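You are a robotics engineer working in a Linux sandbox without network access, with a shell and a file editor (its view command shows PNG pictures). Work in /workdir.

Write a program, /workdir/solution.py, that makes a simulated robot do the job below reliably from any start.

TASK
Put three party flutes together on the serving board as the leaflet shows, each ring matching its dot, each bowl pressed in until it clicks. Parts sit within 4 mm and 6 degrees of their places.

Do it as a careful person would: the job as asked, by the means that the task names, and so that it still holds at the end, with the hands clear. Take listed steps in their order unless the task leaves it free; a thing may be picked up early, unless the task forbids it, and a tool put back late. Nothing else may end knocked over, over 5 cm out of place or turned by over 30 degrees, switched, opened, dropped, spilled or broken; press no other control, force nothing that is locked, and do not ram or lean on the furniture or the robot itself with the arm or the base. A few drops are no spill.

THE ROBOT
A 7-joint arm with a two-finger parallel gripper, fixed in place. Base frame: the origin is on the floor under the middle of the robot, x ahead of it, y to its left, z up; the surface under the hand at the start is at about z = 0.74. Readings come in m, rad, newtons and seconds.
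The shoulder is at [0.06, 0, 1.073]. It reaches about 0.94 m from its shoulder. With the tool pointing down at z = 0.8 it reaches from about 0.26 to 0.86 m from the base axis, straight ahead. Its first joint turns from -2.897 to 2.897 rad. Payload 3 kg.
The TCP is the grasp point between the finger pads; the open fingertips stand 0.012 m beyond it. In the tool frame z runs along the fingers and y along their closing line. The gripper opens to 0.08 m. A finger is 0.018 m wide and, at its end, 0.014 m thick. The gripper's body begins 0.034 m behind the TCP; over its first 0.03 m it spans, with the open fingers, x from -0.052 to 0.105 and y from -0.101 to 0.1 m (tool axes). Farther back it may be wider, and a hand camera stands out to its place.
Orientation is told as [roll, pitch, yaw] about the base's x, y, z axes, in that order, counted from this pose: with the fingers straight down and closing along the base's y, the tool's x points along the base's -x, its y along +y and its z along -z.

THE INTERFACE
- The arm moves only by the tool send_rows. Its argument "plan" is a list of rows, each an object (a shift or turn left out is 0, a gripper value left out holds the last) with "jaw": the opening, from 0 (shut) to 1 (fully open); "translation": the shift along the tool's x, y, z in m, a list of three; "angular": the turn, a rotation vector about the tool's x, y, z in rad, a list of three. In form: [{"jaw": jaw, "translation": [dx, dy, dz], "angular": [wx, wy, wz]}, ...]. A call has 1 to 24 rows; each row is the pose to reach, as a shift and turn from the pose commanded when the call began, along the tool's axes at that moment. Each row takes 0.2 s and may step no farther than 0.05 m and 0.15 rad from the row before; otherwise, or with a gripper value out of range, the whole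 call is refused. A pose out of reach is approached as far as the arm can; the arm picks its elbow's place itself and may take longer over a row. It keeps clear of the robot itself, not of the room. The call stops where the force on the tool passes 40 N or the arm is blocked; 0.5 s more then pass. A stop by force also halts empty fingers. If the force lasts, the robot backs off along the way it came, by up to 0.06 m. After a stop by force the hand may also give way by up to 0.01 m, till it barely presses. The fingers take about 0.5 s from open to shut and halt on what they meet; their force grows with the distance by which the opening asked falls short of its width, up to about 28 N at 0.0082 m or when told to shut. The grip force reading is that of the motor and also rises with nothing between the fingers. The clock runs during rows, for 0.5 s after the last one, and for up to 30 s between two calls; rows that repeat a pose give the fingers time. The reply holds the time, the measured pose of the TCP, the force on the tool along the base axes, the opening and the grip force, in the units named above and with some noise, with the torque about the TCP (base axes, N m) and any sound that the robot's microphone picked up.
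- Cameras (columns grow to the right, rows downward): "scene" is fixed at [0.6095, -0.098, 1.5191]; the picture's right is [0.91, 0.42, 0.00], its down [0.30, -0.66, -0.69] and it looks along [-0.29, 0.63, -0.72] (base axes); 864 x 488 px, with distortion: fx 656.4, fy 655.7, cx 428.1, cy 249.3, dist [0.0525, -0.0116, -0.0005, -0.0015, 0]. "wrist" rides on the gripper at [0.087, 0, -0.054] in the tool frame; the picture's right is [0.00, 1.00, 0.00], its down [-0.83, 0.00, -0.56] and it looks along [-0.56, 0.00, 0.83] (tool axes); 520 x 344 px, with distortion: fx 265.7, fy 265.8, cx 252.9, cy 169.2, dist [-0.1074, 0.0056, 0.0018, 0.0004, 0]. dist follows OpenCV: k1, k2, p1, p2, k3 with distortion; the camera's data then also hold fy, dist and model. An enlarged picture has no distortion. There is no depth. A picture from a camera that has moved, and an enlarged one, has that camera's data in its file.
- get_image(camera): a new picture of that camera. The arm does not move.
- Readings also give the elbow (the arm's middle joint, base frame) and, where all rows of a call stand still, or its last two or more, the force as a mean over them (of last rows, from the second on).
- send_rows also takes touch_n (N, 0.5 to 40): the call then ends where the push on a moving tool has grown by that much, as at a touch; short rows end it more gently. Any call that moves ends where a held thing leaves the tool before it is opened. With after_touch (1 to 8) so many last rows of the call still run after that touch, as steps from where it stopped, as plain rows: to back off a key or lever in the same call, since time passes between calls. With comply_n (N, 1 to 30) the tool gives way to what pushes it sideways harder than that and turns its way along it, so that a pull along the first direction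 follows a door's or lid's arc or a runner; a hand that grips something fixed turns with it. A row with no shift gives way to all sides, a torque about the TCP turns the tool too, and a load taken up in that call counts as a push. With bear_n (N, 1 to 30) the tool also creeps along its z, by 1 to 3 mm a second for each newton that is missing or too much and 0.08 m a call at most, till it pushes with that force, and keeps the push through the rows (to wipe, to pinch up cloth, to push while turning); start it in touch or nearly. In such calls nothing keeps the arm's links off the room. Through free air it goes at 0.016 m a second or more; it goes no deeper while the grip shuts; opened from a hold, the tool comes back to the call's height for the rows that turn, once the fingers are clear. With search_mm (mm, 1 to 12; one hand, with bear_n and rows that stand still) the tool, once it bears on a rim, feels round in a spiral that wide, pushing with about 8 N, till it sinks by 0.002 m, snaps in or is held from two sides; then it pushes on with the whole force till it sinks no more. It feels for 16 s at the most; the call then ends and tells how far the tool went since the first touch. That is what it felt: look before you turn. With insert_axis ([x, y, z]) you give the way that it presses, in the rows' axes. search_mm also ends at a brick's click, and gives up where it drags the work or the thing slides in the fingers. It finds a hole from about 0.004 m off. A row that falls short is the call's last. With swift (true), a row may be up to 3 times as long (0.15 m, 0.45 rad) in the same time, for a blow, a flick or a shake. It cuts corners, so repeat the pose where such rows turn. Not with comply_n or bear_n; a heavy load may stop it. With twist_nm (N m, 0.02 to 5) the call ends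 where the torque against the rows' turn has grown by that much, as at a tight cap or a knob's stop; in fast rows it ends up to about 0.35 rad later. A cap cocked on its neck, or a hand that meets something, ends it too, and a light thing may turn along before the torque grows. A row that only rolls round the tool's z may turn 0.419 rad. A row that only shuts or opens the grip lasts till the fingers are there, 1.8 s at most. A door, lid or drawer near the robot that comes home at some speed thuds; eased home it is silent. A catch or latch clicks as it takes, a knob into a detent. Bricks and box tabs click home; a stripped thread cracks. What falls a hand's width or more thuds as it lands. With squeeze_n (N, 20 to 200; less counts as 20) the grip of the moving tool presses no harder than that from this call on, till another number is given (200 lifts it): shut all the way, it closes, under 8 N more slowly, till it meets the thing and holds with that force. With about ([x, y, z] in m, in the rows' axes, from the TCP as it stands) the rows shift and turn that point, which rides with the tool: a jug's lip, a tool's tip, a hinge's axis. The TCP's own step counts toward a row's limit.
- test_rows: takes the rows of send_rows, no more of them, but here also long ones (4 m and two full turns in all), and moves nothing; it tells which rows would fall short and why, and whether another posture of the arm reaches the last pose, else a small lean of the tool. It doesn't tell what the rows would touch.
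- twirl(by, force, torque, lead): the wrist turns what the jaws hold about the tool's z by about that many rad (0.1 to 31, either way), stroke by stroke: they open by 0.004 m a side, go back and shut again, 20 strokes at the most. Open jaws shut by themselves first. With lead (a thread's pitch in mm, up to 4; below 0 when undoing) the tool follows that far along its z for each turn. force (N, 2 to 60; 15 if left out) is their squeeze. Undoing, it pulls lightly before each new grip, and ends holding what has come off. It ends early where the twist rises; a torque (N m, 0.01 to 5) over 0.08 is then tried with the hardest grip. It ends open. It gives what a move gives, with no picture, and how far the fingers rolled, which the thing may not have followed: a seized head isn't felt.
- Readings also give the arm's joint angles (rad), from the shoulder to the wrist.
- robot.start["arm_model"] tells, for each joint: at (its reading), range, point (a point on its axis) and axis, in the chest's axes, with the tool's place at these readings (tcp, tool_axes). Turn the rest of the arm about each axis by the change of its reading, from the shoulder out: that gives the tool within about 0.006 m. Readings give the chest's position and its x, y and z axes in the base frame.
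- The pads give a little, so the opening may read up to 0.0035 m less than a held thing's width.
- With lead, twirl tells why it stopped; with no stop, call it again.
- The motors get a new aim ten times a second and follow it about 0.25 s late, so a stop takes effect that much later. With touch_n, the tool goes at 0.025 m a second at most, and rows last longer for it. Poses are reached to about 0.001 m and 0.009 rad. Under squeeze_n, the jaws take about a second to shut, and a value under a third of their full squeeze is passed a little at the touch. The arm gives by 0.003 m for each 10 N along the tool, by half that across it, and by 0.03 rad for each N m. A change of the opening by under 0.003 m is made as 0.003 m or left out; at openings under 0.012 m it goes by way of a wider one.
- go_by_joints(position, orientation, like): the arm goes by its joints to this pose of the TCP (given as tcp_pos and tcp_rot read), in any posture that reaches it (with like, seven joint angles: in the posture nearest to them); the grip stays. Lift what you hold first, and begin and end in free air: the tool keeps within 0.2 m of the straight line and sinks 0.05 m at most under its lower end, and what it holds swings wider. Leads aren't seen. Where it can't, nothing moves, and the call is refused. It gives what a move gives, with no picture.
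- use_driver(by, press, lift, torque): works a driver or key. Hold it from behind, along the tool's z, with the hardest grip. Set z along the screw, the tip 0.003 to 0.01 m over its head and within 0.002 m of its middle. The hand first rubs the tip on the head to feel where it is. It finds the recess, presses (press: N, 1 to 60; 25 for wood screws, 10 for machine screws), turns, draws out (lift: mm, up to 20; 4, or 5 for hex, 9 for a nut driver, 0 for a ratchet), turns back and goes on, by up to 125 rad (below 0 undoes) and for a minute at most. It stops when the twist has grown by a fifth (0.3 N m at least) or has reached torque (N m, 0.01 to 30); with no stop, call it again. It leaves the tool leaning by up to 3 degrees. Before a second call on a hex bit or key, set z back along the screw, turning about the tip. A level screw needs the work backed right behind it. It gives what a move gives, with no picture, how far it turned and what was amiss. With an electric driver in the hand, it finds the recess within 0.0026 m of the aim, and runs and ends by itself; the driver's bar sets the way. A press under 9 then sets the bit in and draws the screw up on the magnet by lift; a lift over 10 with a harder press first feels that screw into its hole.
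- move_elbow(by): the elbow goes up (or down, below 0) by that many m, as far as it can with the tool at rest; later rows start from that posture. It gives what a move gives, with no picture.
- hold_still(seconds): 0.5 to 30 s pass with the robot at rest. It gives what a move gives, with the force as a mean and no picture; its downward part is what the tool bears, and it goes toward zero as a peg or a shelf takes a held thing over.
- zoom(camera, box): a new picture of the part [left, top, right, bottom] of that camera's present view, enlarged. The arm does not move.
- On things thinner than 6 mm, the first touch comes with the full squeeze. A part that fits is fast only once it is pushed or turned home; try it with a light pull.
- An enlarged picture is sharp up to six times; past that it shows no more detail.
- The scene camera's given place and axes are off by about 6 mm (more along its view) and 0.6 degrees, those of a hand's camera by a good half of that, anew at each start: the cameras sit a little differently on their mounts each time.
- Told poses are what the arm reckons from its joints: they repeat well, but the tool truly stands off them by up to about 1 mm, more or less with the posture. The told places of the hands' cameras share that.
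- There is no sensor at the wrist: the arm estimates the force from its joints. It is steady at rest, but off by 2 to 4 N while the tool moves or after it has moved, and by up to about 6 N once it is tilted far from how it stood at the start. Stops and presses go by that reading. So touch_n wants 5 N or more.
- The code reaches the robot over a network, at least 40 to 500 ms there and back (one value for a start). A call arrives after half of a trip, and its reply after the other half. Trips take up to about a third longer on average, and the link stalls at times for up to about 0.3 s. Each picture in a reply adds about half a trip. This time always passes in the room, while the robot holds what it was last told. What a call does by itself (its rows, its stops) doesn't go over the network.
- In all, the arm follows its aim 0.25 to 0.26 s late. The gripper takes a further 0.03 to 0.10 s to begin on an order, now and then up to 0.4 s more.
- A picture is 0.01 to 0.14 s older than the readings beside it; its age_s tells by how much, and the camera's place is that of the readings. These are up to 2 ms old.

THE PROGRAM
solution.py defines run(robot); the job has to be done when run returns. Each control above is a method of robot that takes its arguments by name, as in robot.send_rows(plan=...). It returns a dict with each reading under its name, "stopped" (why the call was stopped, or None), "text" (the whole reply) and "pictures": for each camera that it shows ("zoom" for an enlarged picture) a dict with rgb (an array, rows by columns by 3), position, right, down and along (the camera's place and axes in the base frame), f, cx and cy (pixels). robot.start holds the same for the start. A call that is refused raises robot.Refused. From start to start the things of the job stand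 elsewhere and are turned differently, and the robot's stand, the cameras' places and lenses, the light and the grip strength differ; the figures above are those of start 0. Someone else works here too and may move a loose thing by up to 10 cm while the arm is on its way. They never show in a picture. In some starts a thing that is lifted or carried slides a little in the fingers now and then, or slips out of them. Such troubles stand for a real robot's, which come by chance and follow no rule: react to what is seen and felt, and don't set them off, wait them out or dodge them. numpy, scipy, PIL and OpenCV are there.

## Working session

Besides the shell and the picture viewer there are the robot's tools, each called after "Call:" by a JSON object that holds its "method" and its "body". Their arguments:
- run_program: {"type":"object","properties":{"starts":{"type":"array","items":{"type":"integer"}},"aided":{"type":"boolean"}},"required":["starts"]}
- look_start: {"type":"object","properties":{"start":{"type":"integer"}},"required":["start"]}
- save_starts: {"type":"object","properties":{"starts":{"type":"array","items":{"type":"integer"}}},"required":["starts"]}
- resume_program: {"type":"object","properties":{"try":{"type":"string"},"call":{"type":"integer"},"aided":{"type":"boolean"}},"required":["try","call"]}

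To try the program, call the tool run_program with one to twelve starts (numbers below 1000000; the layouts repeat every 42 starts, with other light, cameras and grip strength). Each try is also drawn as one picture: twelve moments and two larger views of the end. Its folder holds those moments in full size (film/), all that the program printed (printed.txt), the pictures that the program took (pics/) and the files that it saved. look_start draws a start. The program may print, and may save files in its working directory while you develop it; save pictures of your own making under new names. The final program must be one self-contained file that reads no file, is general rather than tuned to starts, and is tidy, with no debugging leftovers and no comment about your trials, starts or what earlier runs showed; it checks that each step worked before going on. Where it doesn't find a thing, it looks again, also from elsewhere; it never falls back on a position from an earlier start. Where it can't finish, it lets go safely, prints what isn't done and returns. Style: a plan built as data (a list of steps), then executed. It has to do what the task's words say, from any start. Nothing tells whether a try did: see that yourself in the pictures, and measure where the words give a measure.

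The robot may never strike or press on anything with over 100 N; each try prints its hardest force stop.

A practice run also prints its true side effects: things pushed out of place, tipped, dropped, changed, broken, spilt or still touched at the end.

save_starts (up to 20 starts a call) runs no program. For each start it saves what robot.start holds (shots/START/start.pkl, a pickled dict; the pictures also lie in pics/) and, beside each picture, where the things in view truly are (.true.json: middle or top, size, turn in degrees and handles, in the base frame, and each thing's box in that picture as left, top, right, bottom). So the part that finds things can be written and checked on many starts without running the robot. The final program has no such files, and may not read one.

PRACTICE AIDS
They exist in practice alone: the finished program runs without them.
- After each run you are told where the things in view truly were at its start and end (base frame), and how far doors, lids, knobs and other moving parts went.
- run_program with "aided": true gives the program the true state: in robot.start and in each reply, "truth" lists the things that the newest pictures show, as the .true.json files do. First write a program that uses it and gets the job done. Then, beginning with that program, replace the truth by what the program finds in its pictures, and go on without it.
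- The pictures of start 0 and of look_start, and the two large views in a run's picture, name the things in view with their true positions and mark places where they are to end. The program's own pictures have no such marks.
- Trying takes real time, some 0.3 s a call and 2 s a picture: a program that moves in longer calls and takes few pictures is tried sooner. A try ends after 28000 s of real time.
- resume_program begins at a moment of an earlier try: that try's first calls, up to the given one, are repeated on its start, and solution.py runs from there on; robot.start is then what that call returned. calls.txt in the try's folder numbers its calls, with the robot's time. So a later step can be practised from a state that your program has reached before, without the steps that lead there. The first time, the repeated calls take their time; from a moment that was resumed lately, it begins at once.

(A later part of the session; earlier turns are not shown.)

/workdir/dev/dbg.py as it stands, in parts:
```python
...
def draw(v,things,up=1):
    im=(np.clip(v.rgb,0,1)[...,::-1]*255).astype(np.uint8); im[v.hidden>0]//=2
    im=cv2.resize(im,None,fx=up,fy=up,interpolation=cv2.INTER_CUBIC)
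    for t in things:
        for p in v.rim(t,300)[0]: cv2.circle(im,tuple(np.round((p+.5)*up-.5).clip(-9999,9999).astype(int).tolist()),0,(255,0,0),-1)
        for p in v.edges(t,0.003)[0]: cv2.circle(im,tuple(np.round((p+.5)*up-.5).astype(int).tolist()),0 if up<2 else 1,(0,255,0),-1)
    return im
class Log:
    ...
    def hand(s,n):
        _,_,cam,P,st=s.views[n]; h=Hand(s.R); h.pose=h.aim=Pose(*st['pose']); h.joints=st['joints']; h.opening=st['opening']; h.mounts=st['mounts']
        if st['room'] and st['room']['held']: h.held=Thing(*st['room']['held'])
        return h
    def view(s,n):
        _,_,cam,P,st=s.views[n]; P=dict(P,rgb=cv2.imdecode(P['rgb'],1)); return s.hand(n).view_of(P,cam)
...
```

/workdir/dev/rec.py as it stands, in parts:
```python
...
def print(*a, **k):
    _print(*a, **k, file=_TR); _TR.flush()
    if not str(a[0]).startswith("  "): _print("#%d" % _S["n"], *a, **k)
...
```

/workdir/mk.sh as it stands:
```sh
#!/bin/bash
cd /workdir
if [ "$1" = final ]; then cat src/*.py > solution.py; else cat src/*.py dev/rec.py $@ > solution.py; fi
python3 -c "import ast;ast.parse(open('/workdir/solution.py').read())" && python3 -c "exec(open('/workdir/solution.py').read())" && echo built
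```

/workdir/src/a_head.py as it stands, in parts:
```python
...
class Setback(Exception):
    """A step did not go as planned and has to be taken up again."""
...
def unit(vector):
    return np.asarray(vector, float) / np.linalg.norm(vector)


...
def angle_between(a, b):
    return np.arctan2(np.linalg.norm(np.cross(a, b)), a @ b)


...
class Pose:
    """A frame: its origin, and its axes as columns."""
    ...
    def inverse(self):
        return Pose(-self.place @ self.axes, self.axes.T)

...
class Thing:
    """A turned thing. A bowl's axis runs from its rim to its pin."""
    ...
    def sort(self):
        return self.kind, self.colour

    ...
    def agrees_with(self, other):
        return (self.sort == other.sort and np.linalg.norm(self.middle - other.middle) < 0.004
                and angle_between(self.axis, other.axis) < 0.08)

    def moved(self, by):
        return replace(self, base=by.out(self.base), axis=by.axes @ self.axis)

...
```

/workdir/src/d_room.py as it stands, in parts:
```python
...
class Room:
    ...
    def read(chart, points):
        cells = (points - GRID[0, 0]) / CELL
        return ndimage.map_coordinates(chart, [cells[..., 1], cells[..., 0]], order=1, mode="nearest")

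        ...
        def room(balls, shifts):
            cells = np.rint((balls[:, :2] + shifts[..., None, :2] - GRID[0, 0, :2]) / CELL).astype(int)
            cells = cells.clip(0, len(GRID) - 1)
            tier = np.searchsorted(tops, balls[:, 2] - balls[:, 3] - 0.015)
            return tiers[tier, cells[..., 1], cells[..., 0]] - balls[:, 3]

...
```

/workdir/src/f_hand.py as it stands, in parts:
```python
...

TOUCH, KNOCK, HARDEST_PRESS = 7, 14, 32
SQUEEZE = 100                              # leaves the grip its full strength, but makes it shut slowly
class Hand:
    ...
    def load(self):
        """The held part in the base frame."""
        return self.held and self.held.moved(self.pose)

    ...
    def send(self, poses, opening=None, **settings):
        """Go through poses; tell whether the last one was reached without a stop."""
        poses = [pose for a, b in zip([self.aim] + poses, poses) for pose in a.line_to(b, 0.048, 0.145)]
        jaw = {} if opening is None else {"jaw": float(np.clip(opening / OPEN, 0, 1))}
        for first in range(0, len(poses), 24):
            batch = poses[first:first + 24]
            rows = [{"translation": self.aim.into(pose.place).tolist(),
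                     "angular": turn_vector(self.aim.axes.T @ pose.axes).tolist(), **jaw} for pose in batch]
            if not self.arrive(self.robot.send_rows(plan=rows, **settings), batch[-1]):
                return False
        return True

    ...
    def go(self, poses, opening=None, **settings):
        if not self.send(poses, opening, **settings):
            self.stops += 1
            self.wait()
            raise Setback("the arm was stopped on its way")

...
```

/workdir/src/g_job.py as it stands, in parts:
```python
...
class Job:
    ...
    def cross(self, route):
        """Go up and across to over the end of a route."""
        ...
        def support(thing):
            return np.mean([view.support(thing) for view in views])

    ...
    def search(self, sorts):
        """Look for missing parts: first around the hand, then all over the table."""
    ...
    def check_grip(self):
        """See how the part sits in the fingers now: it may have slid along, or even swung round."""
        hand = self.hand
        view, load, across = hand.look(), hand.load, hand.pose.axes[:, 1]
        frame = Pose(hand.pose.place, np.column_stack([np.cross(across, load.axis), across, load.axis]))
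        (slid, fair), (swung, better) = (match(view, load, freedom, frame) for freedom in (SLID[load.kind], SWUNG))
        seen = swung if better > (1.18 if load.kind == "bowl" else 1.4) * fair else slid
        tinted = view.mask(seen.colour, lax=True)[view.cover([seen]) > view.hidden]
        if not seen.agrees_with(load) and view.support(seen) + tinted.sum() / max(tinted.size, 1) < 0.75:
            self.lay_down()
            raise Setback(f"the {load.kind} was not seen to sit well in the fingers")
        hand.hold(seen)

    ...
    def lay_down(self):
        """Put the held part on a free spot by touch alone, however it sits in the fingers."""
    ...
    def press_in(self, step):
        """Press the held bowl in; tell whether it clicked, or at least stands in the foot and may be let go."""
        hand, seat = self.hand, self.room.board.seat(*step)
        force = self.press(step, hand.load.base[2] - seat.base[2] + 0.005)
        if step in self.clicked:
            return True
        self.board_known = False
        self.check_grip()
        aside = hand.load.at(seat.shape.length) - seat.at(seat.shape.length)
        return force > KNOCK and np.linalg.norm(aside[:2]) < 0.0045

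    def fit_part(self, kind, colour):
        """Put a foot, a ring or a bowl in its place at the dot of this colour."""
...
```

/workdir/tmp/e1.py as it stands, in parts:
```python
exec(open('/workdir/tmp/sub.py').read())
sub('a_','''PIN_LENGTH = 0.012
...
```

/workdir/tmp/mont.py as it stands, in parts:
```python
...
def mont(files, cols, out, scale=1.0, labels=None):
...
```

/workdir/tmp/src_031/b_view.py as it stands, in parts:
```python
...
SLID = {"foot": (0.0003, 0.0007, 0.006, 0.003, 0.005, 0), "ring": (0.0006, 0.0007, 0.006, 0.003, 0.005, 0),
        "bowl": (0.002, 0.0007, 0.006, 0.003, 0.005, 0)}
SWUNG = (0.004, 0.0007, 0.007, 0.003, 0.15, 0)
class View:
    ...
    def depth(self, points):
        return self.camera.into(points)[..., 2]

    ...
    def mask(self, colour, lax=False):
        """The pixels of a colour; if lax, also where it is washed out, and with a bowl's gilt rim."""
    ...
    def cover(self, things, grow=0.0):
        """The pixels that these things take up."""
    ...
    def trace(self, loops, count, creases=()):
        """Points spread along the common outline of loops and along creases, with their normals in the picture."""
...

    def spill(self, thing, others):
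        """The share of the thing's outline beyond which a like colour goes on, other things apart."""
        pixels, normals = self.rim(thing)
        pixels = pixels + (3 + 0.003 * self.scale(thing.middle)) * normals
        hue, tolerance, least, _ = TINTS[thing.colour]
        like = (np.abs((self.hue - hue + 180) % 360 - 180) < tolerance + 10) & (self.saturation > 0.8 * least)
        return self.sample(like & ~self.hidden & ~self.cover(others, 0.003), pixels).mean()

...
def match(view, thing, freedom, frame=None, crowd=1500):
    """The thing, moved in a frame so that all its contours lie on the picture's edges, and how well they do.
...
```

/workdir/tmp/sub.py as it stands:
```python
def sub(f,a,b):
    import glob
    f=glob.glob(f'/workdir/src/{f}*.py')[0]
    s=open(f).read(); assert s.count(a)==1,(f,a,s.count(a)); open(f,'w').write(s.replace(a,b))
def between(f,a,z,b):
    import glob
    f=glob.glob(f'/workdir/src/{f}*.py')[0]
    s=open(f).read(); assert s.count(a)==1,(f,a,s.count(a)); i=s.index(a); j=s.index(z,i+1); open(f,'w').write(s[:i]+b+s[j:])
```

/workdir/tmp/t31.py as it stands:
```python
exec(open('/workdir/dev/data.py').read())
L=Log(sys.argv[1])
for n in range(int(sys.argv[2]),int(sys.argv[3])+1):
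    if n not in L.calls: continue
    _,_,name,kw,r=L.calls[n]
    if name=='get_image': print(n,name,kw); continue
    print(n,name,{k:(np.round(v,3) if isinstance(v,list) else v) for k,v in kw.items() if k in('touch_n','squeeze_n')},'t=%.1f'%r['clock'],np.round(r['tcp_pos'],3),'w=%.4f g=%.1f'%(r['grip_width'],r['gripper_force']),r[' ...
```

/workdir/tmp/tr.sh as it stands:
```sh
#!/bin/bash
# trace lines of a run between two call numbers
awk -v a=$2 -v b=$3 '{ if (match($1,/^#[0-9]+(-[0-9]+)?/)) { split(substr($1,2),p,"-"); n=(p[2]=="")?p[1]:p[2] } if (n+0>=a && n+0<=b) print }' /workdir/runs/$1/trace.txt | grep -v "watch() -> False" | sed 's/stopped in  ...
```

```bash
cd /workdir && cp -r src tmp/src_033 && tmp/tr.sh 033_start134 205 260 200; echo; tmp/tr.sh 033_start135 85 135 200 | grep -v "plan(\|sits(" | head -30; echo; tmp/tr.sh 033_start138 262 283 200 | head -14; echo; tmp/tr.sh 033_start138 26 42 200
```

```text
#206-207 t=315 cpu=0.8 check_grip() -> None bowl/pink@[-0.0564 -0.      0.003 ]^[0.999 0.    0.035]
#199-211 t=319 cpu=1.8 carry([1 bowl], 0.0170) -> bowl/pink@[0.4605 0.6091 0.9237]^[-0. -0. -1.] q=[ 1.43  0.74 -0.34  1.88 -2.36  0.98 -3.35]
#212 stop=row 4: TOUCH heard=None F=[0.0, -2.2, 0.4]
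#211-212 t=320 cpu=0.0 lower(bowl/pink@[0.4605 0.6091 0.9237]^[-0. -0. -1.], 0.0010) -> 0.0139 [ 0.  -2.2  0.4]
#218 stop=row 4: TOUCH heard=None F=[0.6, -1.1, -0.3]
#217-218 t=326 cpu=0.0 lower(bowl/pink@[0.4605 0.6091 0.9237]^[-0. -0. -1.], 0.0010) -> 0.0137 [ 0.6 -1.1 -0.3]
#224 stop=row 6: TOUCH heard=None F=[-0.6, -1.4, -0.3]
#223-224 t=331 cpu=0.0 lower(bowl/pink@[0.4605 0.6091 0.9237]^[-0. -0. -1.], 0.0010) -> 0.0020 [-0.6 -1.4 -0.3]
#224-237 t=341 cpu=0.0 press(('bowl', 'red'), 0.0070) -> 34.9000 [ 1.  -0.2  0.1]
#237-238 t=341 cpu=0.9 check_grip() -> None bowl/pink@[-0.0579 -0.      0.0044]^[ 1.    -0.     0.025]
#242-242 t=345 cpu=0.6 sits(view, ('bowl', 'red')) -> None 
#185-242 t=345 fit_part(bowl, red) RAISED
put the bowl at the red dot: the bowl was not seen in its place
#242-242 t=345 cpu=0.4 plan([100]) -> Route(joints=True n=15 rise=6 z=[-0.28 -0.15 -0.95]) 
#260-260 t=366 cpu=0.0 sits(view, ('bowl', 'red')) -> False 
#260-260 t=366 cpu=0.0 sits(view, ('bowl', 'teal')) -> False 
#260-260 t=366 cpu=0.0 sits(view, ('bowl', 'purple')) -> False 
#260-260 t=366 cpu=0.0 sits(view, ('ring', 'red')) -> True 
#260-260 t=366 cpu=0.0 sits(view, ('ring', 'teal')) -> True 
#260-260 t=366 cpu=0.0 sits(view, ('ring', 'purple')) -> True 
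#260-260 t=366 cpu=0.5 sits(view, ('foot', 'red')) -> True 
#260-260 t=366 cpu=0.5 sits(view, ('foot', 'teal')) -> True 
#260-260 t=366 cpu=0.5 sits(view, ('foot', 'purple')) -> True 
#242-260 t=366 cpu=2.6 inspect_board() -> None board [0.4921 0.5262 0.7577] -62.34 ('red', 'teal', 'purple')
#260-260 t=366 cpu=0.1 plan([100]) -> Route(joints=False n=5 rise=0 z=[-0.22 -0.24 -0.95]) 

#81-92 t=126 cpu=1.9 pick([1 foot], [7 foot]) -> True w=0.0158 q=[ 1.25  1.28  0.18  0.97 -0.11  0.47 -0.22]
#105 stop=row 14: TOUCH heard=None F=[0.5, -0.4, 1.9]
#98-107 t=163 check_grip() RAISED
#92-107 t=163 carry([1 foot], 0.0110) RAISED
#81-107 t=163 fit_part(foot, purple) RAISED
put the foot at the purple dot: the foot was not seen to sit well in the fingers
#107-111 t=171 cpu=1.8 inspect_board() -> None board [0.2992 0.5394 0.7581] -42.45 ('red', 'teal', 'purple')
#111-114 t=175 cpu=0.6 search([('foot', 'gold')]) -> None 
ring/red@[0.521  0.5238 0.7401]^[0. 0. 1.]
foot/gold@[0.5656 0.1994 0.7401]^[0. 0. 1.]
bowl/pink@[0.4888 0.3525 0.7401]^[0. 0. 1.]
bowl/pink@[0.5282 0.4162 0.7401]^[0. 0. 1.]
bowl/pink@[0.4001 0.3808 0.7401]^[0. 0. 1.]
ring/teal@[0.0603 0.7073 0.7401]^[0. 0. 1.]
ring/purple@[0.6387 0.5009 0.7401]^[0. 0. 1.]
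#114-123 t=191 cpu=1.7 pick([1 foot], [7 foot]) -> True w=0.0158 q=[ 0.19  0.56  0.16  2.2  -0.22  0.39  0.27]
#129-130 t=202 cpu=0.7 check_grip() -> None foot/gold@[ 0.     -0.      0.0249]^[-0. -0. -1.]
#123-134 t=206 cpu=1.3 carry([1 foot], 0.0110) -> foot/gold@[0.3712 0.4878 0.7521]^[0. 0. 1.] q=[ 0.36  0.7   0.62  2.05 -0.7   0.61 -1.02]
#135 stop=row 4: TOUCH heard=None F=[0.0, 0.2, 1.0]
#134-135 t=208 cpu=0.0 lower(foot/gold@[0.3712 0.4878 0.7521]^[0. 0. 1.], 0.0010) -> 0.0055 [0.  0.2 1. ]

#267-268 t=420 cpu=0.9 check_grip() -> None bowl/pink@[-0.0548  0.      0.0026]^[1.    0.    0.002]
#261-269 t=422 cpu=1.8 carry([1 bowl], 0.0170) -> bowl/pink@[0.2476 0.3334 0.924 ]^[-0. -0. -1.] q=[ 0.39  0.41  0.1   2.52  1.26  1.6  -2.93]
#270 stop=row 7: TOUCH heard=None F=[-0.8, 1.7, 1.9]
#269-270 t=424 cpu=0.0 lower(bowl/pink@[0.2476 0.3334 0.924 ]^[-0. -0. -1.], 0.0010) -> 0.0007 [-0.8  1.7  1.9]
#274 stop=None heard=snap F=[0.5, -0.5, 19.8]
#270-275 t=428 cpu=0.0 press(('bowl', 'red'), 0.0057) -> 19.8000 [0.3 1.7 0.7]
#279-279 t=431 cpu=0.6 sits(view, ('bowl', 'red')) -> None 
#248-279 t=431 fit_part(bowl, red) RAISED
put the bowl at the red dot: the bowl was not seen in its place
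#279-279 t=431 cpu=0.2 plan([100]) -> Route(joints=False n=24 rise=6 z=[ 0.27 -0.17 -0.95]) 
#283-283 t=440 cpu=0.6 sits(view, ('bowl', 'red')) -> True 
#283-283 t=440 cpu=0.7 sits(view, ('bowl', 'teal')) -> True 
#283-283 t=440 cpu=0.5 sits(view, ('bowl', 'purple')) -> True 
#283-283 t=440 cpu=0.0 sits(view, ('ring', 'red')) -> True 

#0-26 t=38 cpu=7.9 survey() -> None 
bowl/pink@[0.4447 0.3061 0.74  ]^[0. 0. 1.]
foot/gold@[0.3854 0.7368 0.74  ]^[0. 0. 1.]
bowl/pink@[0.6279 0.3653 0.74  ]^[0. 0. 1.]
bowl/pink@[0.4928 0.5152 0.74  ]^[0. 0. 1.]
foot/gold@[0.2754 0.6153 0.74  ]^[0. 0. 1.]
foot/gold@[0.0985 0.7123 0.74  ]^[0. 0. 1.]
ring/red@[0.5082 0.4378 0.74  ]^[0. 0. 1.]
ring/teal@[0.2309 0.5081 0.74  ]^[0. 0. 1.]
ring/purple@[0.2192 0.8148 0.74  ]^[0. 0. 1.]
#26-26 t=38 cpu=0.8 plan([504], 0.0400) -> Route(joints=False n=7 rise=3 z=[ 0.  0. -1.]) 
#26-32 t=49 pick([3 foot], [7 foot]) RAISED
#26-32 t=49 fit_part(foot, purple) RAISED
put the foot at the purple dot: the foot is not as it was seen
#32-32 t=49 cpu=0.3 plan([100]) -> Route(joints=False n=20 rise=5 z=[-0.13 -0.29 -0.95]) 
#32-36 t=57 cpu=1.1 search([('foot', 'gold')]) -> None 
bowl/pink@[0.4447 0.3061 0.74  ]^[0. 0. 1.]
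bowl/pink@[0.6279 0.3653 0.74  ]^[0. 0. 1.]
foot/gold@[0.098  0.7121 0.74  ]^[0. 0. 1.]
foot/gold@[0.3081 0.708  0.74  ]^[0. 0. 1.]
foot/gold@[0.3858 0.7361 0.74  ]^[0. 0. 1.]
bowl/pink@[0.4925 0.5147 0.74  ]^[0. 0. 1.]
ring/red@[0.5086 0.4374 0.74  ]^[0. 0. 1.]
ring/teal@[0.2312 0.5073 0.74  ]^[0. 0. 1.]
ring/purple@[0.2192 0.8148 0.74  ]^[0. 0. 1.]
#36-36 t=57 cpu=1.0 plan([504], 0.0400) -> Route(joints=False n=8 rise=0 z=[-0. -0. -1.]) 
```

```bash
cd /workdir && python3 tmp/t31.py 033_start134 197 242 | grep -v get_image | cut -c1-120 | sed 's/send_rows//; s/None None//' ; cat > tmp/v2.py <<'EOF'
exec(open('dev/data.py').read())
ims=[];lab=[]
for a in sys.argv[1:]:
    run,ns=a.split(':'); L=Log(run)
    for n in map(int,ns.split(',')):
        h=L.hand(n); r=L.room(n); v=L.view(n)
        im=draw(v,[t for t in [h.load]+r.loose+r.seats if t and v.depth(t.middle)>0.03],2)
        ims.append(im[:,270:770] if L.views[n][2]=='wrist' else cv2.resize(im,(864,488))); lab.append(n)
mont(ims,min(len(ims),4),'tmp/a.png',labels=lab)
EOF
python3 tmp/v2.py 033_start134:207,238,242 033_start135:99
```

```text
197  {'touch_n': 14} t=293.8 [0.599 0.288 0.795] w=0.0799 g=0.0 [-0.4, 0.5, -0.1]  
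198  {'touch_n': 14} t=294.5 [0.598 0.288 0.796] w=0.0799 g=0.1 [0.1, 0.7, -0.9]  
199  {'squeeze_n': 100} t=296.0 [0.598 0.288 0.796] w=0.0421 g=41.0 [0.1, 0.8, -1.0]  
200  {} t=297.6 [0.599 0.287 0.825] w=0.0421 g=40.4 [0.6, 0.3, -1.0]  
201  {} t=303.0 [0.239 0.38  0.833] w=0.0420 g=40.7 [2.1, 0.1, 0.9]  
202  {} t=308.5 [0.43  0.452 0.883] w=0.0420 g=40.2 [0.1, -1.7, -2.9]  
203  {} t=313.2 [0.46  0.609 0.896] w=0.0420 g=40.9 [-0.8, -0.8, -2.6]  
205  {} t=314.2 [0.459 0.609 0.896] w=0.0420 g=40.9 [-0.7, -0.6, -2.7]  
206  {'touch_n': 14} t=314.9 [0.459 0.609 0.896] w=0.0420 g=40.0 [-0.8, -0.5, -2.7]  
208  {'touch_n': 14} t=316.9 [0.456 0.606 0.884] w=0.0420 g=40.5 [0.1, -0.4, -1.3]  
209  {'touch_n': 14} t=317.7 [0.457 0.607 0.884] w=0.0420 g=40.4 [0.1, -0.8, -1.7]  
210  {'touch_n': 14} t=318.4 [0.456 0.607 0.885] w=0.0420 g=40.4 [0.2, -0.7, -1.5]  
211  {'touch_n': 14} t=319.2 [0.456 0.606 0.885] w=0.0420 g=40.3 [-0.4, -1.3, -1.6]  
212  {'touch_n': 7} t=320.5 [0.456 0.606 0.881] w=0.0420 g=40.7 [0.0, -2.2, 0.4] stopped in row 4: the force on
213  {} t=321.3 [0.456 0.606 0.887] w=0.0420 g=40.6 [0.7, -1.4, -3.0]  
214  {'touch_n': 14} t=322.0 [0.458 0.608 0.884] w=0.0420 g=40.2 [-0.2, -2.0, -1.1]  
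215  {'touch_n': 14} t=322.8 [0.458 0.607 0.885] w=0.0420 g=40.0 [0.2, -1.6, -1.5]  
216  {'touch_n': 14} t=323.5 [0.458 0.608 0.884] w=0.0420 g=40.2 [0.0, -2.2, -0.7]  
217  {'touch_n': 14} t=324.3 [0.458 0.608 0.884] w=0.0420 g=39.9 [0.1, -2.1, -0.8]  
218  {'touch_n': 7} t=325.6 [0.459 0.608 0.881] w=0.0420 g=40.2 [0.6, -1.1, -0.3] stopped in row 4: the force o
219  {} t=326.4 [0.459 0.608 0.887] w=0.0420 g=39.6 [0.4, -1.0, -2.7]  
220  {'touch_n': 14} t=327.1 [0.454 0.606 0.884] w=0.0420 g=40.1 [0.7, -0.6, -1.7]  
221  {'touch_n': 14} t=327.9 [0.454 0.606 0.884] w=0.0420 g=40.5 [0.8, -0.6, -1.7]  
222  {'touch_n': 14} t=328.6 [0.454 0.604 0.884] w=0.0420 g=40.4 [0.4, -0.3, -1.6]  
223  {'touch_n': 14} t=329.4 [0.454 0.606 0.884] w=0.0420 g=39.7 [0.1, -1.1, -1.6]  
224  {'touch_n': 7} t=331.4 [0.454 0.605 0.869] w=0.0420 g=40.3 [-0.6, -1.4, -0.3] stopped in row 6: the force 
225  {} t=332.1 [0.454 0.605 0.869] w=0.0420 g=39.6 [-1.1, -2.1, 2.7]  
226  {} t=332.9 [0.454 0.605 0.869] w=0.0420 g=39.9 [-1.5, -2.5, 6.0]  
227  {} t=333.7 [0.454 0.606 0.869] w=0.0420 g=40.1 [-1.8, -3.2, 8.0]  
228  {} t=334.4 [0.454 0.606 0.869] w=0.0420 g=39.6 [-2.4, -4.2, 12.1]  
229  {} t=335.2 [0.454 0.606 0.869] w=0.0420 g=40.5 [-2.9, -4.1, 14.6]  
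230  {} t=335.9 [0.455 0.606 0.869] w=0.0420 g=40.3 [-3.7, -4.5, 18.1]  
231  {} t=336.7 [0.455 0.607 0.869] w=0.0421 g=40.4 [-3.0, -4.5, 19.4]  
232  {} t=337.4 [0.455 0.606 0.869] w=0.0420 g=40.3 [-3.5, -5.3, 23.6]  
233  {} t=338.2 [0.455 0.607 0.869] w=0.0420 g=39.7 [-3.5, -5.5, 25.5]  
234  {} t=339.0 [0.456 0.607 0.869] w=0.0420 g=40.4 [-4.1, -6.5, 29.3]  
235  {} t=339.7 [0.456 0.607 0.869] w=0.0420 g=39.7 [-3.7, -6.7, 31.7]  
236  {} t=340.5 [0.456 0.607 0.869] w=0.0420 g=40.1 [-3.7, -7.1, 34.9]  
237  {} t=341.2 [0.455 0.606 0.869] w=0.0420 g=39.9 [1.0, -0.2, 0.1]  
239  {'squeeze_n': 100} t=343.1 [0.454 0.605 0.868] w=0.0580 g=0.1 [0.2, -0.9, -1.8]  
241  {} t=344.6 [0.402 0.576 0.881] w=0.0580 g=0.0 [1.0, -0.7, -2.6]  
```

View /workdir/tmp/a.png

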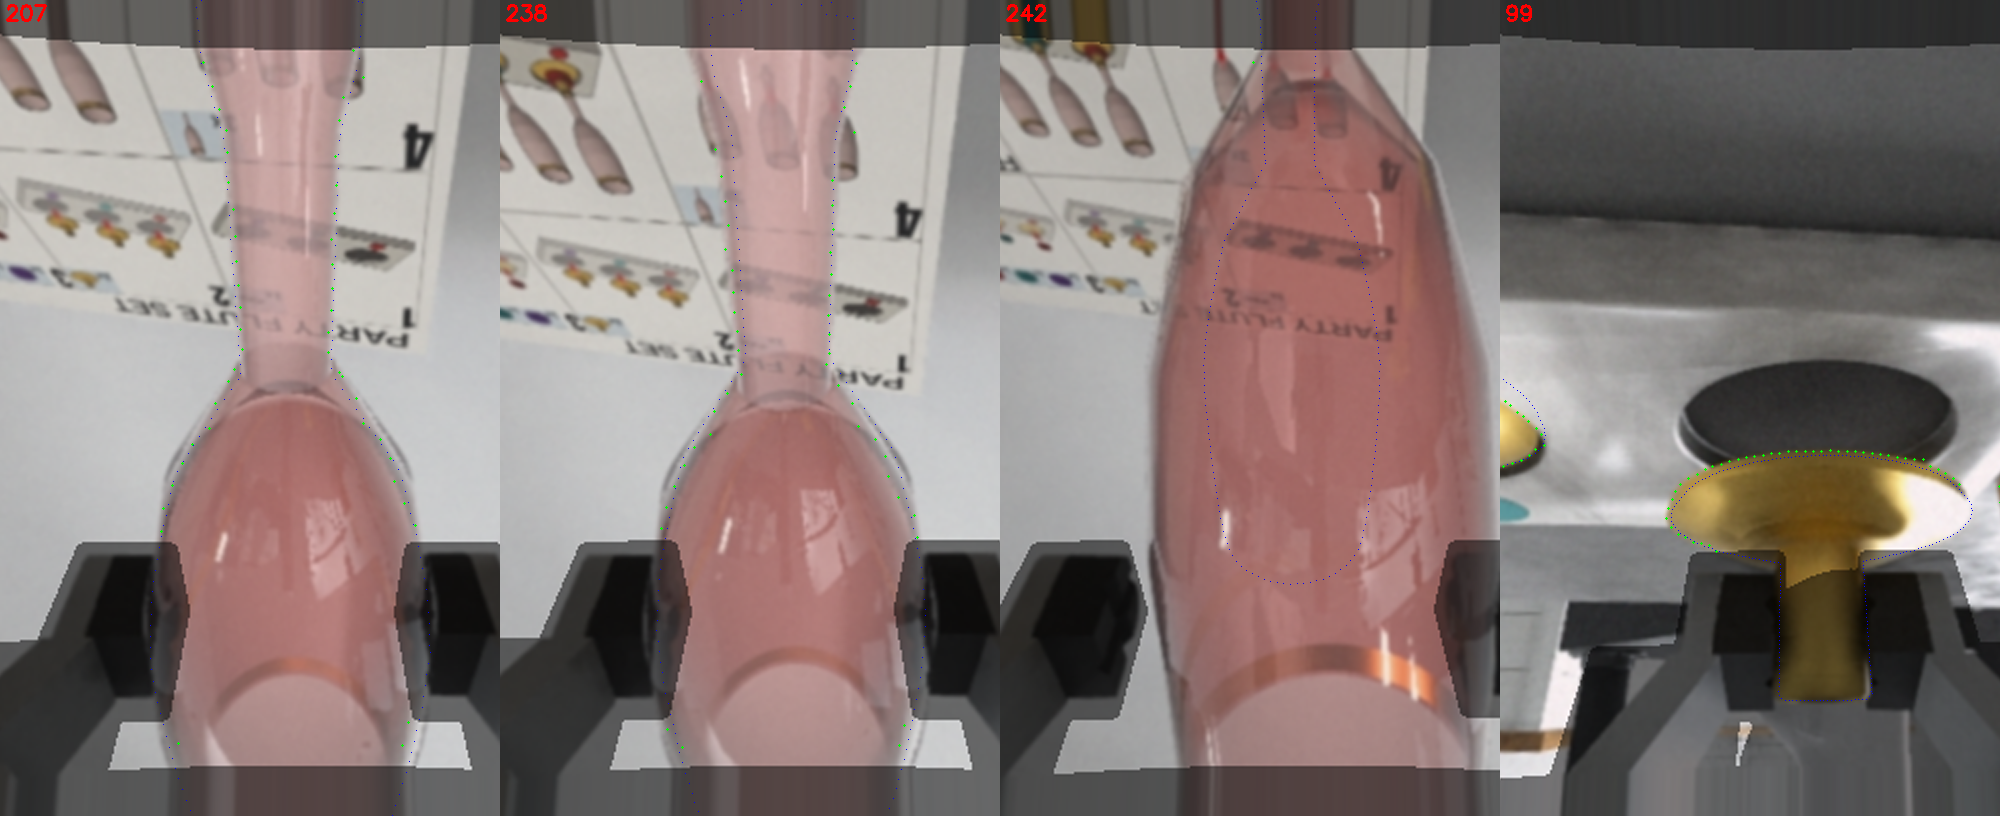

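```bash
cd /workdir && cat > tmp/t37.py <<'EOF'
import glob,re,sys,collections
cnt=collections.Counter()
for f in sorted(sum((glob.glob(f'runs/{r}*/trace.txt') for r in sys.argv[1:]),[])):
    L=open(f).read().split('\n'); cur=None
    for l in L:
        m=re.search(r'#(\d+)-(\d+).*check_grip\(\) -> None bowl/pink@\[(.*)\]\^\[(.*)\]',l)
        if m and not (cur and cur['low']): cur=dict(n=m[2],b=[float(x) for x in m[3].split()],a=[float(x) for x in m[4].split()],low=[],snap=False)
        if cur:
            m=re.search(r'lower\(bowl.*-1.\], 0.0010\) -> (\S+)',l)
            if m: cur['low'].append(round(1000*float(m[1])))
            if 'heard=snap' in l: cur['snap']=True
            if 'fit_part(bowl' in l:
                if cur['low']:
                    cnt[len(cur['low']),cur['snap']]+=1
                    if len(cur['low'])>1 or not cur['snap'] or abs(cur['a'][2])>0.012: print(f.split('/')[1],cur['n'],'x %.1f z %.1f ang %.3f'%(1000*cur['b'][0],1000*cur['b'][2],cur['a'][2]),cur['low'],cur['snap'])
                cur=None
print(cnt)
EOF
python3 tmp/t37.py 024 025 027 028 031 033; sed -n 1,22p src/b_view.py; sed -n 140,193p src/b_view.py; cat > solution.py <<'EOF'
def run(robot):
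    r=robot.hold_still(seconds=0.5); print(r['grip_width'],r['tcp_pos'],r['tcp_rot'])
    r=robot.get_image(camera='scene'); print([(x['name'],x['centre'],x['tilt']) for x in r['truth'] if 'bowl' in x['name'] or 'foot' in x['name']])
EOF
```

```text
024_start89 188 x -56.5 z 6.4 ang 0.001 [14, 3] True
025_start100 304 x -55.1 z 1.2 ang 0.032 [2] True
025_start103 237 x -55.8 z 3.8 ang -0.003 [-2] False
027_start96 236 x -56.9 z 3.3 ang 0.038 [13, 3] True
028_start120 251 x -62.1 z -13.1 ang 0.152 [16, 15, 14, 13, 13, 14, 16, 15, 9, 14, 13, 14, 16, 13, 15, 14, 15, 11, 16] False
031_start130 238 x -56.5 z 3.0 ang 0.033 [14, 14, 14, 14, 14, 14, 14, 4] True
033_start130 205 x -56.7 z 3.1 ang 0.035 [14, 14, 14, 14, 14, 14, 14, 4] True
033_start130 281 x -57.3 z 4.1 ang 0.000 [14, 3] True
033_start134 207 x -56.4 z 3.0 ang 0.035 [14, 14, 2] False
033_start134 288 x -56.4 z 4.7 ang 0.009 [14, 3] True
033_start140 242 x -55.2 z 2.4 ang 0.009 [13, 2] True
Counter({(1, True): 201, (2, True): 5, (8, True): 2, (1, False): 1, (19, False): 1, (3, False): 1})
# ---------------------------------------------------------------- seeing

# Hue, its tolerance (degrees), and the least and the greatest saturation.
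TINTS = {"gold": (42, 11, 0.30, 1.1), "red": (1, 14, 0.42, 1.1), "teal": (183, 16, 0.28, 1.1),
         "purple": (269, 16, 0.25, 1.1), "pink": (2, 19, 0.11, 0.58)}
TINTED_GIRTH = 0.96                        # a bowl's clear wall mirrors at its very edge

# How far a fit may shift a thing along x, y and z and turn it about them.
STANDING = (0.03, 0.03, 0, 0, 0, 0)
LYING = (0.03, 0.03, 0, 0, 0, 0.5)
ANYHOW = (0.02, 0.02, 0.02, 0.4, 0.4, 0.4)
NEARBY = (0.004, 0.004, 0.0003, 0, 0, 0.03)
SEATED = (0.002, 0.002, 0.002, 0.04, 0.04, 0)
# The same in the fingers, which close along y; z is the part's axis.
SLID = {"foot": (0.0003, 0.0007, 0.006, 0.003, 0.005, 0), "ring": (0.0006, 0.0007, 0.006, 0.003, 0.005, 0),
        "bowl": (0.002, 0.0007, 0.006, 0.003, 0.005, 0)}
SWUNG = (0.004, 0.0007, 0.007, 0.003, 0.15, 0)


class View:
    """A picture without lens distortion or colour cast, and the camera that took it."""

            marks = np.arange(0, run_up[-1] - 1e-6, spacing)
            spots = np.column_stack([np.interp(marks, run_up, np.r_[column, column[0]]) for column in loop.T])
            kept = (outside(polygons[:len(loops)], self.project(spots)) > -0.2) | (index >= len(loops))
            points.append(spots[kept])
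            normals.append(edge_normals(polygon)[np.searchsorted(run_up, marks[kept], "right") - 1])
        return np.vstack(points), np.vstack(normals)

    def rim(self, thing, count=140):
        """Pixels along a thing's expected outline, with their outward normals."""
        points, normals = self.trace(self.loops(thing), count)
        return self.project(points), normals

    @cached_property
    def grain(self):
        """How sharply the colour changes at each pixel, as a vector at twice the angle of that change."""
        slopes = 8 * (cv2.Scharr(self.rgb, -1, 1, 0) + 1j * cv2.Scharr(self.rgb, -1, 0, 1))
        grain = (slopes ** 2).sum(2) / ((np.abs(slopes) ** 2).sum(2) + 1) ** 0.75 * (1 - self.hidden)
        return np.dstack([grain.real, grain.imag]).astype(np.float32)

    def agreement(self, points, normals, blur):
        """For each row of points on a contour, how well they lie on edges that run the same way."""
        pixels = self.project(points).astype(np.float32)
        grain = cv2.remap(cv2.GaussianBlur(self.grain, (0, 0), blur), pixels, None, cv2.INTER_LINEAR)
        twice = (normals @ [1, 1j]) ** 2
        return (grain[..., 0] * twice.real + grain[..., 1] * twice.imag).mean(-1)

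    def tint(self, points, colour):
        """For each row of points, the share of those in view that show a colour."""
        layers = np.dstack([self.mask(colour, lax=True) & ~self.hidden, 1 - self.hidden])
        tinted, shown = cv2.remap(layers, self.project(points).astype(np.float32), None, cv2.INTER_NEAREST).sum(1).T
        return tinted / np.maximum(shown, 1)

    def edges(self, thing, reach):
        """Where the thing's colour ends near its expected outline, and how much of that outline shows."""
        pixels, normals = self.rim(thing)
        shown = self.shows(pixels)
        pixels, normals = pixels[shown], normals[shown]
        if len(pixels) < 8:
            return np.zeros((0, 2)), len(shown)
        span = max(reach * self.scale(thing.middle), 3.0)
        steps = np.arange(-span - 2, span + 2.1, 0.5)
        lines = pixels[:, None] + steps[:, None] * normals[:, None]
        tinted = self.sample(self.mask(thing.colour, lax=True), lines)
        colours = np.stack([self.sample(channel, lines) for channel in cv2.split(self.rgb)], axis=-1)
        contrast = np.linalg.norm(ndimage.gaussian_filter1d(colours, 1.0, axis=1, order=1), axis=-1)
        ending = -ndimage.gaussian_filter1d(tinted, 4.0, axis=1, order=1, mode="nearest")
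        fitting = (ending > 0.045) & self.shows(lines) & (np.abs(steps) <= span)
        merit = fitting * np.sqrt(contrast) * (np.abs(ending) / (1 + (steps / span) ** 2)) ** 0.3
        rows = np.flatnonzero(fitting.any(1))
        best = merit[rows].argmax(1)
        before, peak, after = (contrast[rows, best + k] for k in (-1, 0, 1))
        fine = np.clip(0.5 * (after - before) / np.maximum(2 * peak - before - after, 1e-6), -1.5, 1.5)
        return pixels[rows] + (steps[best] + 0.5 * fine)[:, None] * normals[rows], max(shown.sum(), 0.3 * len(shown))
```

Call:
{"method": "resume_program", "body": {"try": "033_start134", "call": 211, "aided": true}}

```text
start 134: the program ran to its end; ended at 320 s after 2 calls; force stops 0; side effects: flute bowl1 is still touched; picture: runs/034_start134/film.png
truly, at the start (base frame, m): serving board middle [0.493, 0.526, 0.749], turned -62.0 degrees; flute foot middle [0.242, 0.656, 0.756], turned 44.0 degrees; red marker ring middle [0.679, 0.305, 0.745], turned -166.0 degrees; flute foot middle [0.325, 0.696, 0.756], turned -82.0 degrees; teal marker ring middle [0.304, 0.457, 0.745], turned -63.0 degrees; flute foot middle [0.437, 0.78, 0.756], turned -43.0 degrees; purple marker ring middle [0.674, 0.53, 0.745], turned -7.0 degrees; flute bowl middle [0.485, 0.304, 0.816], turned -40.0 degrees; flute bowl middle [0.598, 0.288, 0.816], turned -27.0 degrees; flute bowl middle [0.691, 0.385, 0.816], turned -53.0 degrees
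truly, at the end (base frame, m): serving board middle [0.493, 0.526, 0.749], turned -62.0 degrees; flute foot middle [0.461, 0.609, 0.768], turned 7.0 degrees; red marker ring middle [0.461, 0.609, 0.765], turned 156.0 degrees; flute foot middle [0.502, 0.531, 0.768], turned -135.0 degrees; teal marker ring middle [0.503, 0.531, 0.765], turned -71.0 degrees; flute foot middle [0.542, 0.453, 0.768], turned -134.0 degrees; purple marker ring middle [0.542, 0.454, 0.765], turned 56.0 degrees; flute bowl middle [0.485, 0.304, 0.816], turned -40.0 degrees; flute bowl middle [0.456, 0.606, 0.863], turned 162.0 degrees; flute bowl middle [0.691, 0.385, 0.816], turned -53.0 degrees; flute leaflet middle [0.779, 0.654, 0.873], turned -44.0 degrees
0.042 [0.4562, 0.606, 0.8846] [0.038, -1.538, 0.481]
[('flute foot', [0.461, 0.609, 0.768], 0), ('flute foot', [0.502, 0.531, 0.768], 0), ('flute foot', [0.542, 0.453, 0.768], 0), ('flute bowl', [0.485, 0.304, 0.816], 180), ('flute bowl', [0.456, 0.606, 0.863], 2), ('flute bowl', [0.691, 0.385, 0.816], 180)]
```

```bash
cd /workdir && cat > tmp/t38.py <<'EOF'
import glob,re,sys,numpy as np
F=[]
for f in sorted(glob.glob('runs/0[123]*/trace.txt')):
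    L=open(f).read().split('\n')
    for i,l in enumerate(L):
        m=re.search(r' press\(.*\) -> (\S+)',l)
        if m:
            snap=any('snap' in x for x in L[max(0,i-3):i])
            try: v=float(m[1])
            except: continue
            if snap: F.append((v,f.split('/')[1]))
            else: print(f.split('/')[1],l.strip()[:100],'|',[x.strip()[:60] for x in L[i+1:i+8] if 'sits' in x or 'press' in x][:2])
F.sort(); print(len(F),np.percentile([v for v,_ in F],[0,10,50,90,99]),F[-12:])
EOF
python3 tmp/t38.py; cat > tmp/t39.py <<'EOF'
exec(open('dev/data.py').read())
for run,n in (('033_start135',99),('033_start134',207),('033_start134',238),('033_start130',205),('027_start96',236),('025_start100',304),('028_start120',251)):
    L=Log(run); hand=L.hand(n); view=L.view(n); load,across=hand.load,hand.pose.axes[:,1]
    frame = Pose(hand.pose.place, np.column_stack([np.cross(across, load.axis), across, load.axis]))
    print(run,n,hand.held.base,hand.held.axis)
    for fr in (SLID[load.kind],SWUNG):
        seen,s=match(view,load,fr,frame); t=seen.moved(hand.pose.inverse())
        tinted = view.mask(seen.colour, lax=True)[view.cover([seen]) > view.hidden]
        print('   ',t.base,t.axis,'score %.3f support %.2f tint %.2f'%(s,view.support(seen),tinted.mean()))
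EOF
python3 tmp/t39.py
```

```text
017_start33 #219-228 t=400 cpu=0.0 press(('bowl', 'purple'), 0.0051) -> 32.7000 [2.2 2.  7.6] | ["#232-232 t=406 cpu=0.7 sits(view, ('bowl', 'purple')) -> Non", "#237-237 t=419 cpu=0.0 sits(view, ('bowl', 'red')) -> False"]
025_start103 #241-243 t=364 cpu=0.0 press(('bowl', 'red'), 0.0004) -> -0.2000 [-2.2 -1.8  0. ] | []
033_start134 #224-237 t=341 cpu=0.0 press(('bowl', 'red'), 0.0070) -> 34.9000 [ 1.  -0.2  0.1] | ["#242-242 t=345 cpu=0.6 sits(view, ('bowl', 'red')) -> None", "#260-260 t=366 cpu=0.0 sits(view, ('bowl', 'red')) -> False"]
344 [ 9.2   13.93  18.5   23.37  26.814] [(25.8, '024_start82'), (25.8, '024_start99'), (25.8, '027_start97'), (26.3, '020_start78'), (26.3, '030_start4'), (26.3, '031_start125'), (26.4, '020_start73'), (26.7, '025_start107'), (26.9, '031_start128'), (27.1, '030_start4'), (28.3, '017_start44'), (34.5, '020_start71')]
033_start135 99 [0.0098 0.     0.022 ] [-0.4305 -0.     -0.9026]
    [ 0.0179 -0.0002  0.0386] [-0.4332  0.0004 -0.9013] score 3.409 support 0.02 tint 0.38
    [ 0.0202 -0.0002  0.0366] [-0.4855  0.0001 -0.8743] score 4.185 support 0.01 tint 0.36
033_start134 207 [-0.0556  0.      0.0015] [ 1.     -0.      0.0011]
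    [-0.0555  0.0001  0.0027] [ 1.     -0.0009  0.0045] score 2.525 support 0.98 tint 0.96
    [-0.0564 -0.0001  0.003 ] [0.9994 0.0005 0.0346] score 3.043 support 0.96 tint 0.97
033_start134 238 [-0.0564 -0.      0.003 ] [0.9994 0.     0.0346]
    [-0.0579 -0.0004  0.0044] [ 0.9997 -0.0006  0.0248] score 2.448 support 0.92 tint 0.97
    [-0.0576 -0.0003  0.0061] [ 0.9999 -0.0002 -0.0143] score 2.874 support 0.96 tint 0.97
033_start130 205 [-0.0548 -0.      0.0023] [ 1. -0.  0.]
    [-0.0555  0.0003  0.0032] [ 1.     -0.0007  0.002 ] score 2.374 support 0.94 tint 0.94
    [-0.0567  0.0003  0.0031] [0.9994 0.0005 0.035 ] score 2.844 support 0.98 tint 0.96
027_start96 236 [-0.0545  0.      0.0017] [1.     0.     0.0032]
    [-0.055   0.0004  0.0026] [1.     0.0005 0.0069] score 2.509 support 0.94 tint 0.93
    [-0.0569  0.0001  0.0033] [0.9993 0.0005 0.0384] score 3.014 support 0.98 tint 0.96
025_start100 304 [-0.0545  0.      0.0018] [ 1.    -0.     0.002]
    [-0.0549  0.0007  0.0028] [1.     0.0004 0.0073] score 2.377 support 0.88 tint 0.92
    [-0.0551  0.0008  0.0012] [0.9995 0.0002 0.0323] score 2.817 support 0.90 tint 0.93
028_start120 251 [-0.0629 -0.     -0.013 ] [0.9881 0.     0.1535]
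    [-0.0621  0.0001 -0.0131] [ 0.9884 -0.0007  0.152 ] score 0.586 support 0.13 tint 0.22
    [-0.0656  0.0003 -0.0113] [ 0.9823 -0.0005  0.1874] score 0.658 support 0.18 tint 0.22
```

```bash
cd /workdir && cat > tmp/e2.py <<'EOF'
exec(open('/workdir/tmp/sub.py').read())
between('g_','''        seen = swung if better''','''            self.lay_down()
            raise Setback(f"the {load.kind} was not''','''        clearly = better > (1.18 if load.kind == "bowl" else 1.4) * fair
        seen = swung if clearly and angle_between(swung.axis, load.axis) > 0.05 else slid
        if view.likeness(load) > view.likeness(seen) + 0.6:
            seen = load
        if view.likeness(seen) < 0.75 and (seen.kind == "bowl" or not seen.agrees_with(load)):
''')
sub('b_','''    def spill(self, thing, others):
''','''    def likeness(self, thing):
        """How well the picture bears out a thing, from 0 to 2: by its outline, and by the colour within."""
        tinted = self.mask(thing.colour, lax=True)[self.cover([thing]) > self.hidden]
        return self.support(thing) + tinted.sum() / max(tinted.size, 1)

    def spill(self, thing, others):
''')
sub('f_','TOUCH, KNOCK, HARDEST_PRESS = 7, 14, 32','TOUCH, KNOCK, HARDEST_PRESS = 7, 14, 34')
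sub('g_','''        """Press the held bowl in; tell whether it clicked, or at least stands in the foot and may be let go."""''',
'''        """Press the held bowl in; tell whether it clicked, or stands in the foot but slides in the fingers."""''')
sub('g_','return force > KNOCK and np.linalg','return KNOCK < force < HARDEST_PRESS and np.linalg')
EOF
python3 tmp/e2.py && ./mk.sh && cat > tmp/t40.py <<'EOF'
exec(open('dev/data.py').read())
import re
rows=[]
for d in sorted(sum((glob.glob(f'runs/{r}*') for r in sys.argv[1:]),[])):
    L=Log(os.path.basename(d))
    for m in re.finditer(r'#(\d+)-(\d+).*check_grip\(\) -> None (\w+)/(\w+)@\[(.*)\]\^\[(.*)\]',open(d+'/trace.txt').read()):
        n=int(m[2]); hand=L.hand(n); view=L.view(n); load=hand.load
        seen=Thing(m[3],m[4],np.array(m[5].split(),float),unit(np.array(m[6].split(),float))).moved(hand.pose)
        rows.append((os.path.basename(d),n,m[3],view.likeness(load),view.likeness(seen),np.linalg.norm(seen.middle-load.middle)))
for k in ('foot','ring','bowl'): print(k,np.percentile([r[4] for r in rows if r[2]==k],[0,1,10,50]))
for r in rows:
    if r[3]>r[4]+0.3 or (r[2]=='bowl' and r[4]<1.3): print(r[:3],np.round(r[3:],4))
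print('slid',[(r[2],round(r[3],1),round(r[4],1),round(1000*r[5])) for r in rows if r[5]>0.003])
EOF
(python3 tmp/t40.py 027 031 > tmp/o1.txt & python3 tmp/t40.py 028 033 > tmp/o2.txt; wait); sed 's/np.float64//g' tmp/o1.txt tmp/o2.txt
```

```text
built
foot [1.2429 1.249  1.4954 1.6981]
ring [1.3251 1.388  1.685  1.8564]
bowl [1.3194 1.4077 1.4963 1.6636]
slid [('ring', (0.8), (1.8), 4), ('bowl', (1.8), (1.8), 3), ('bowl', (1.9), (1.9), 4), ('bowl', (1.9), (1.9), 3), ('bowl', (1.3), (1.8), 7), ('bowl', (1.6), (1.8), 3), ('bowl', (1.5), (1.8), 4), ('bowl', (1.6), (1.8), 4)]
foot [1.2261 1.2519 1.4202 1.6649]
ring [1.5494 1.577  1.7254 1.8625]
bowl [0.2441 0.3276 1.5332 1.7916]
('028_start120', 237, 'bowl') [0.5568 0.6148 0.011 ]
('028_start120', 244, 'bowl') [0.5977 0.6069 0.0008]
('028_start120', 251, 'bowl') [0.3649 0.3459 0.0008]
('028_start120', 361, 'bowl') [0.2626 0.2441 0.0009]
slid [('foot', (1.0), (1.6), 6), ('bowl', (0.8), (1.9), 30), ('bowl', (0.6), (0.6), 11), ('bowl', (1.8), (1.8), 3), ('bowl', (1.9), (2.0), 3), ('bowl', (1.9), (1.9), 3), ('bowl', (1.7), (1.9), 4)]
```

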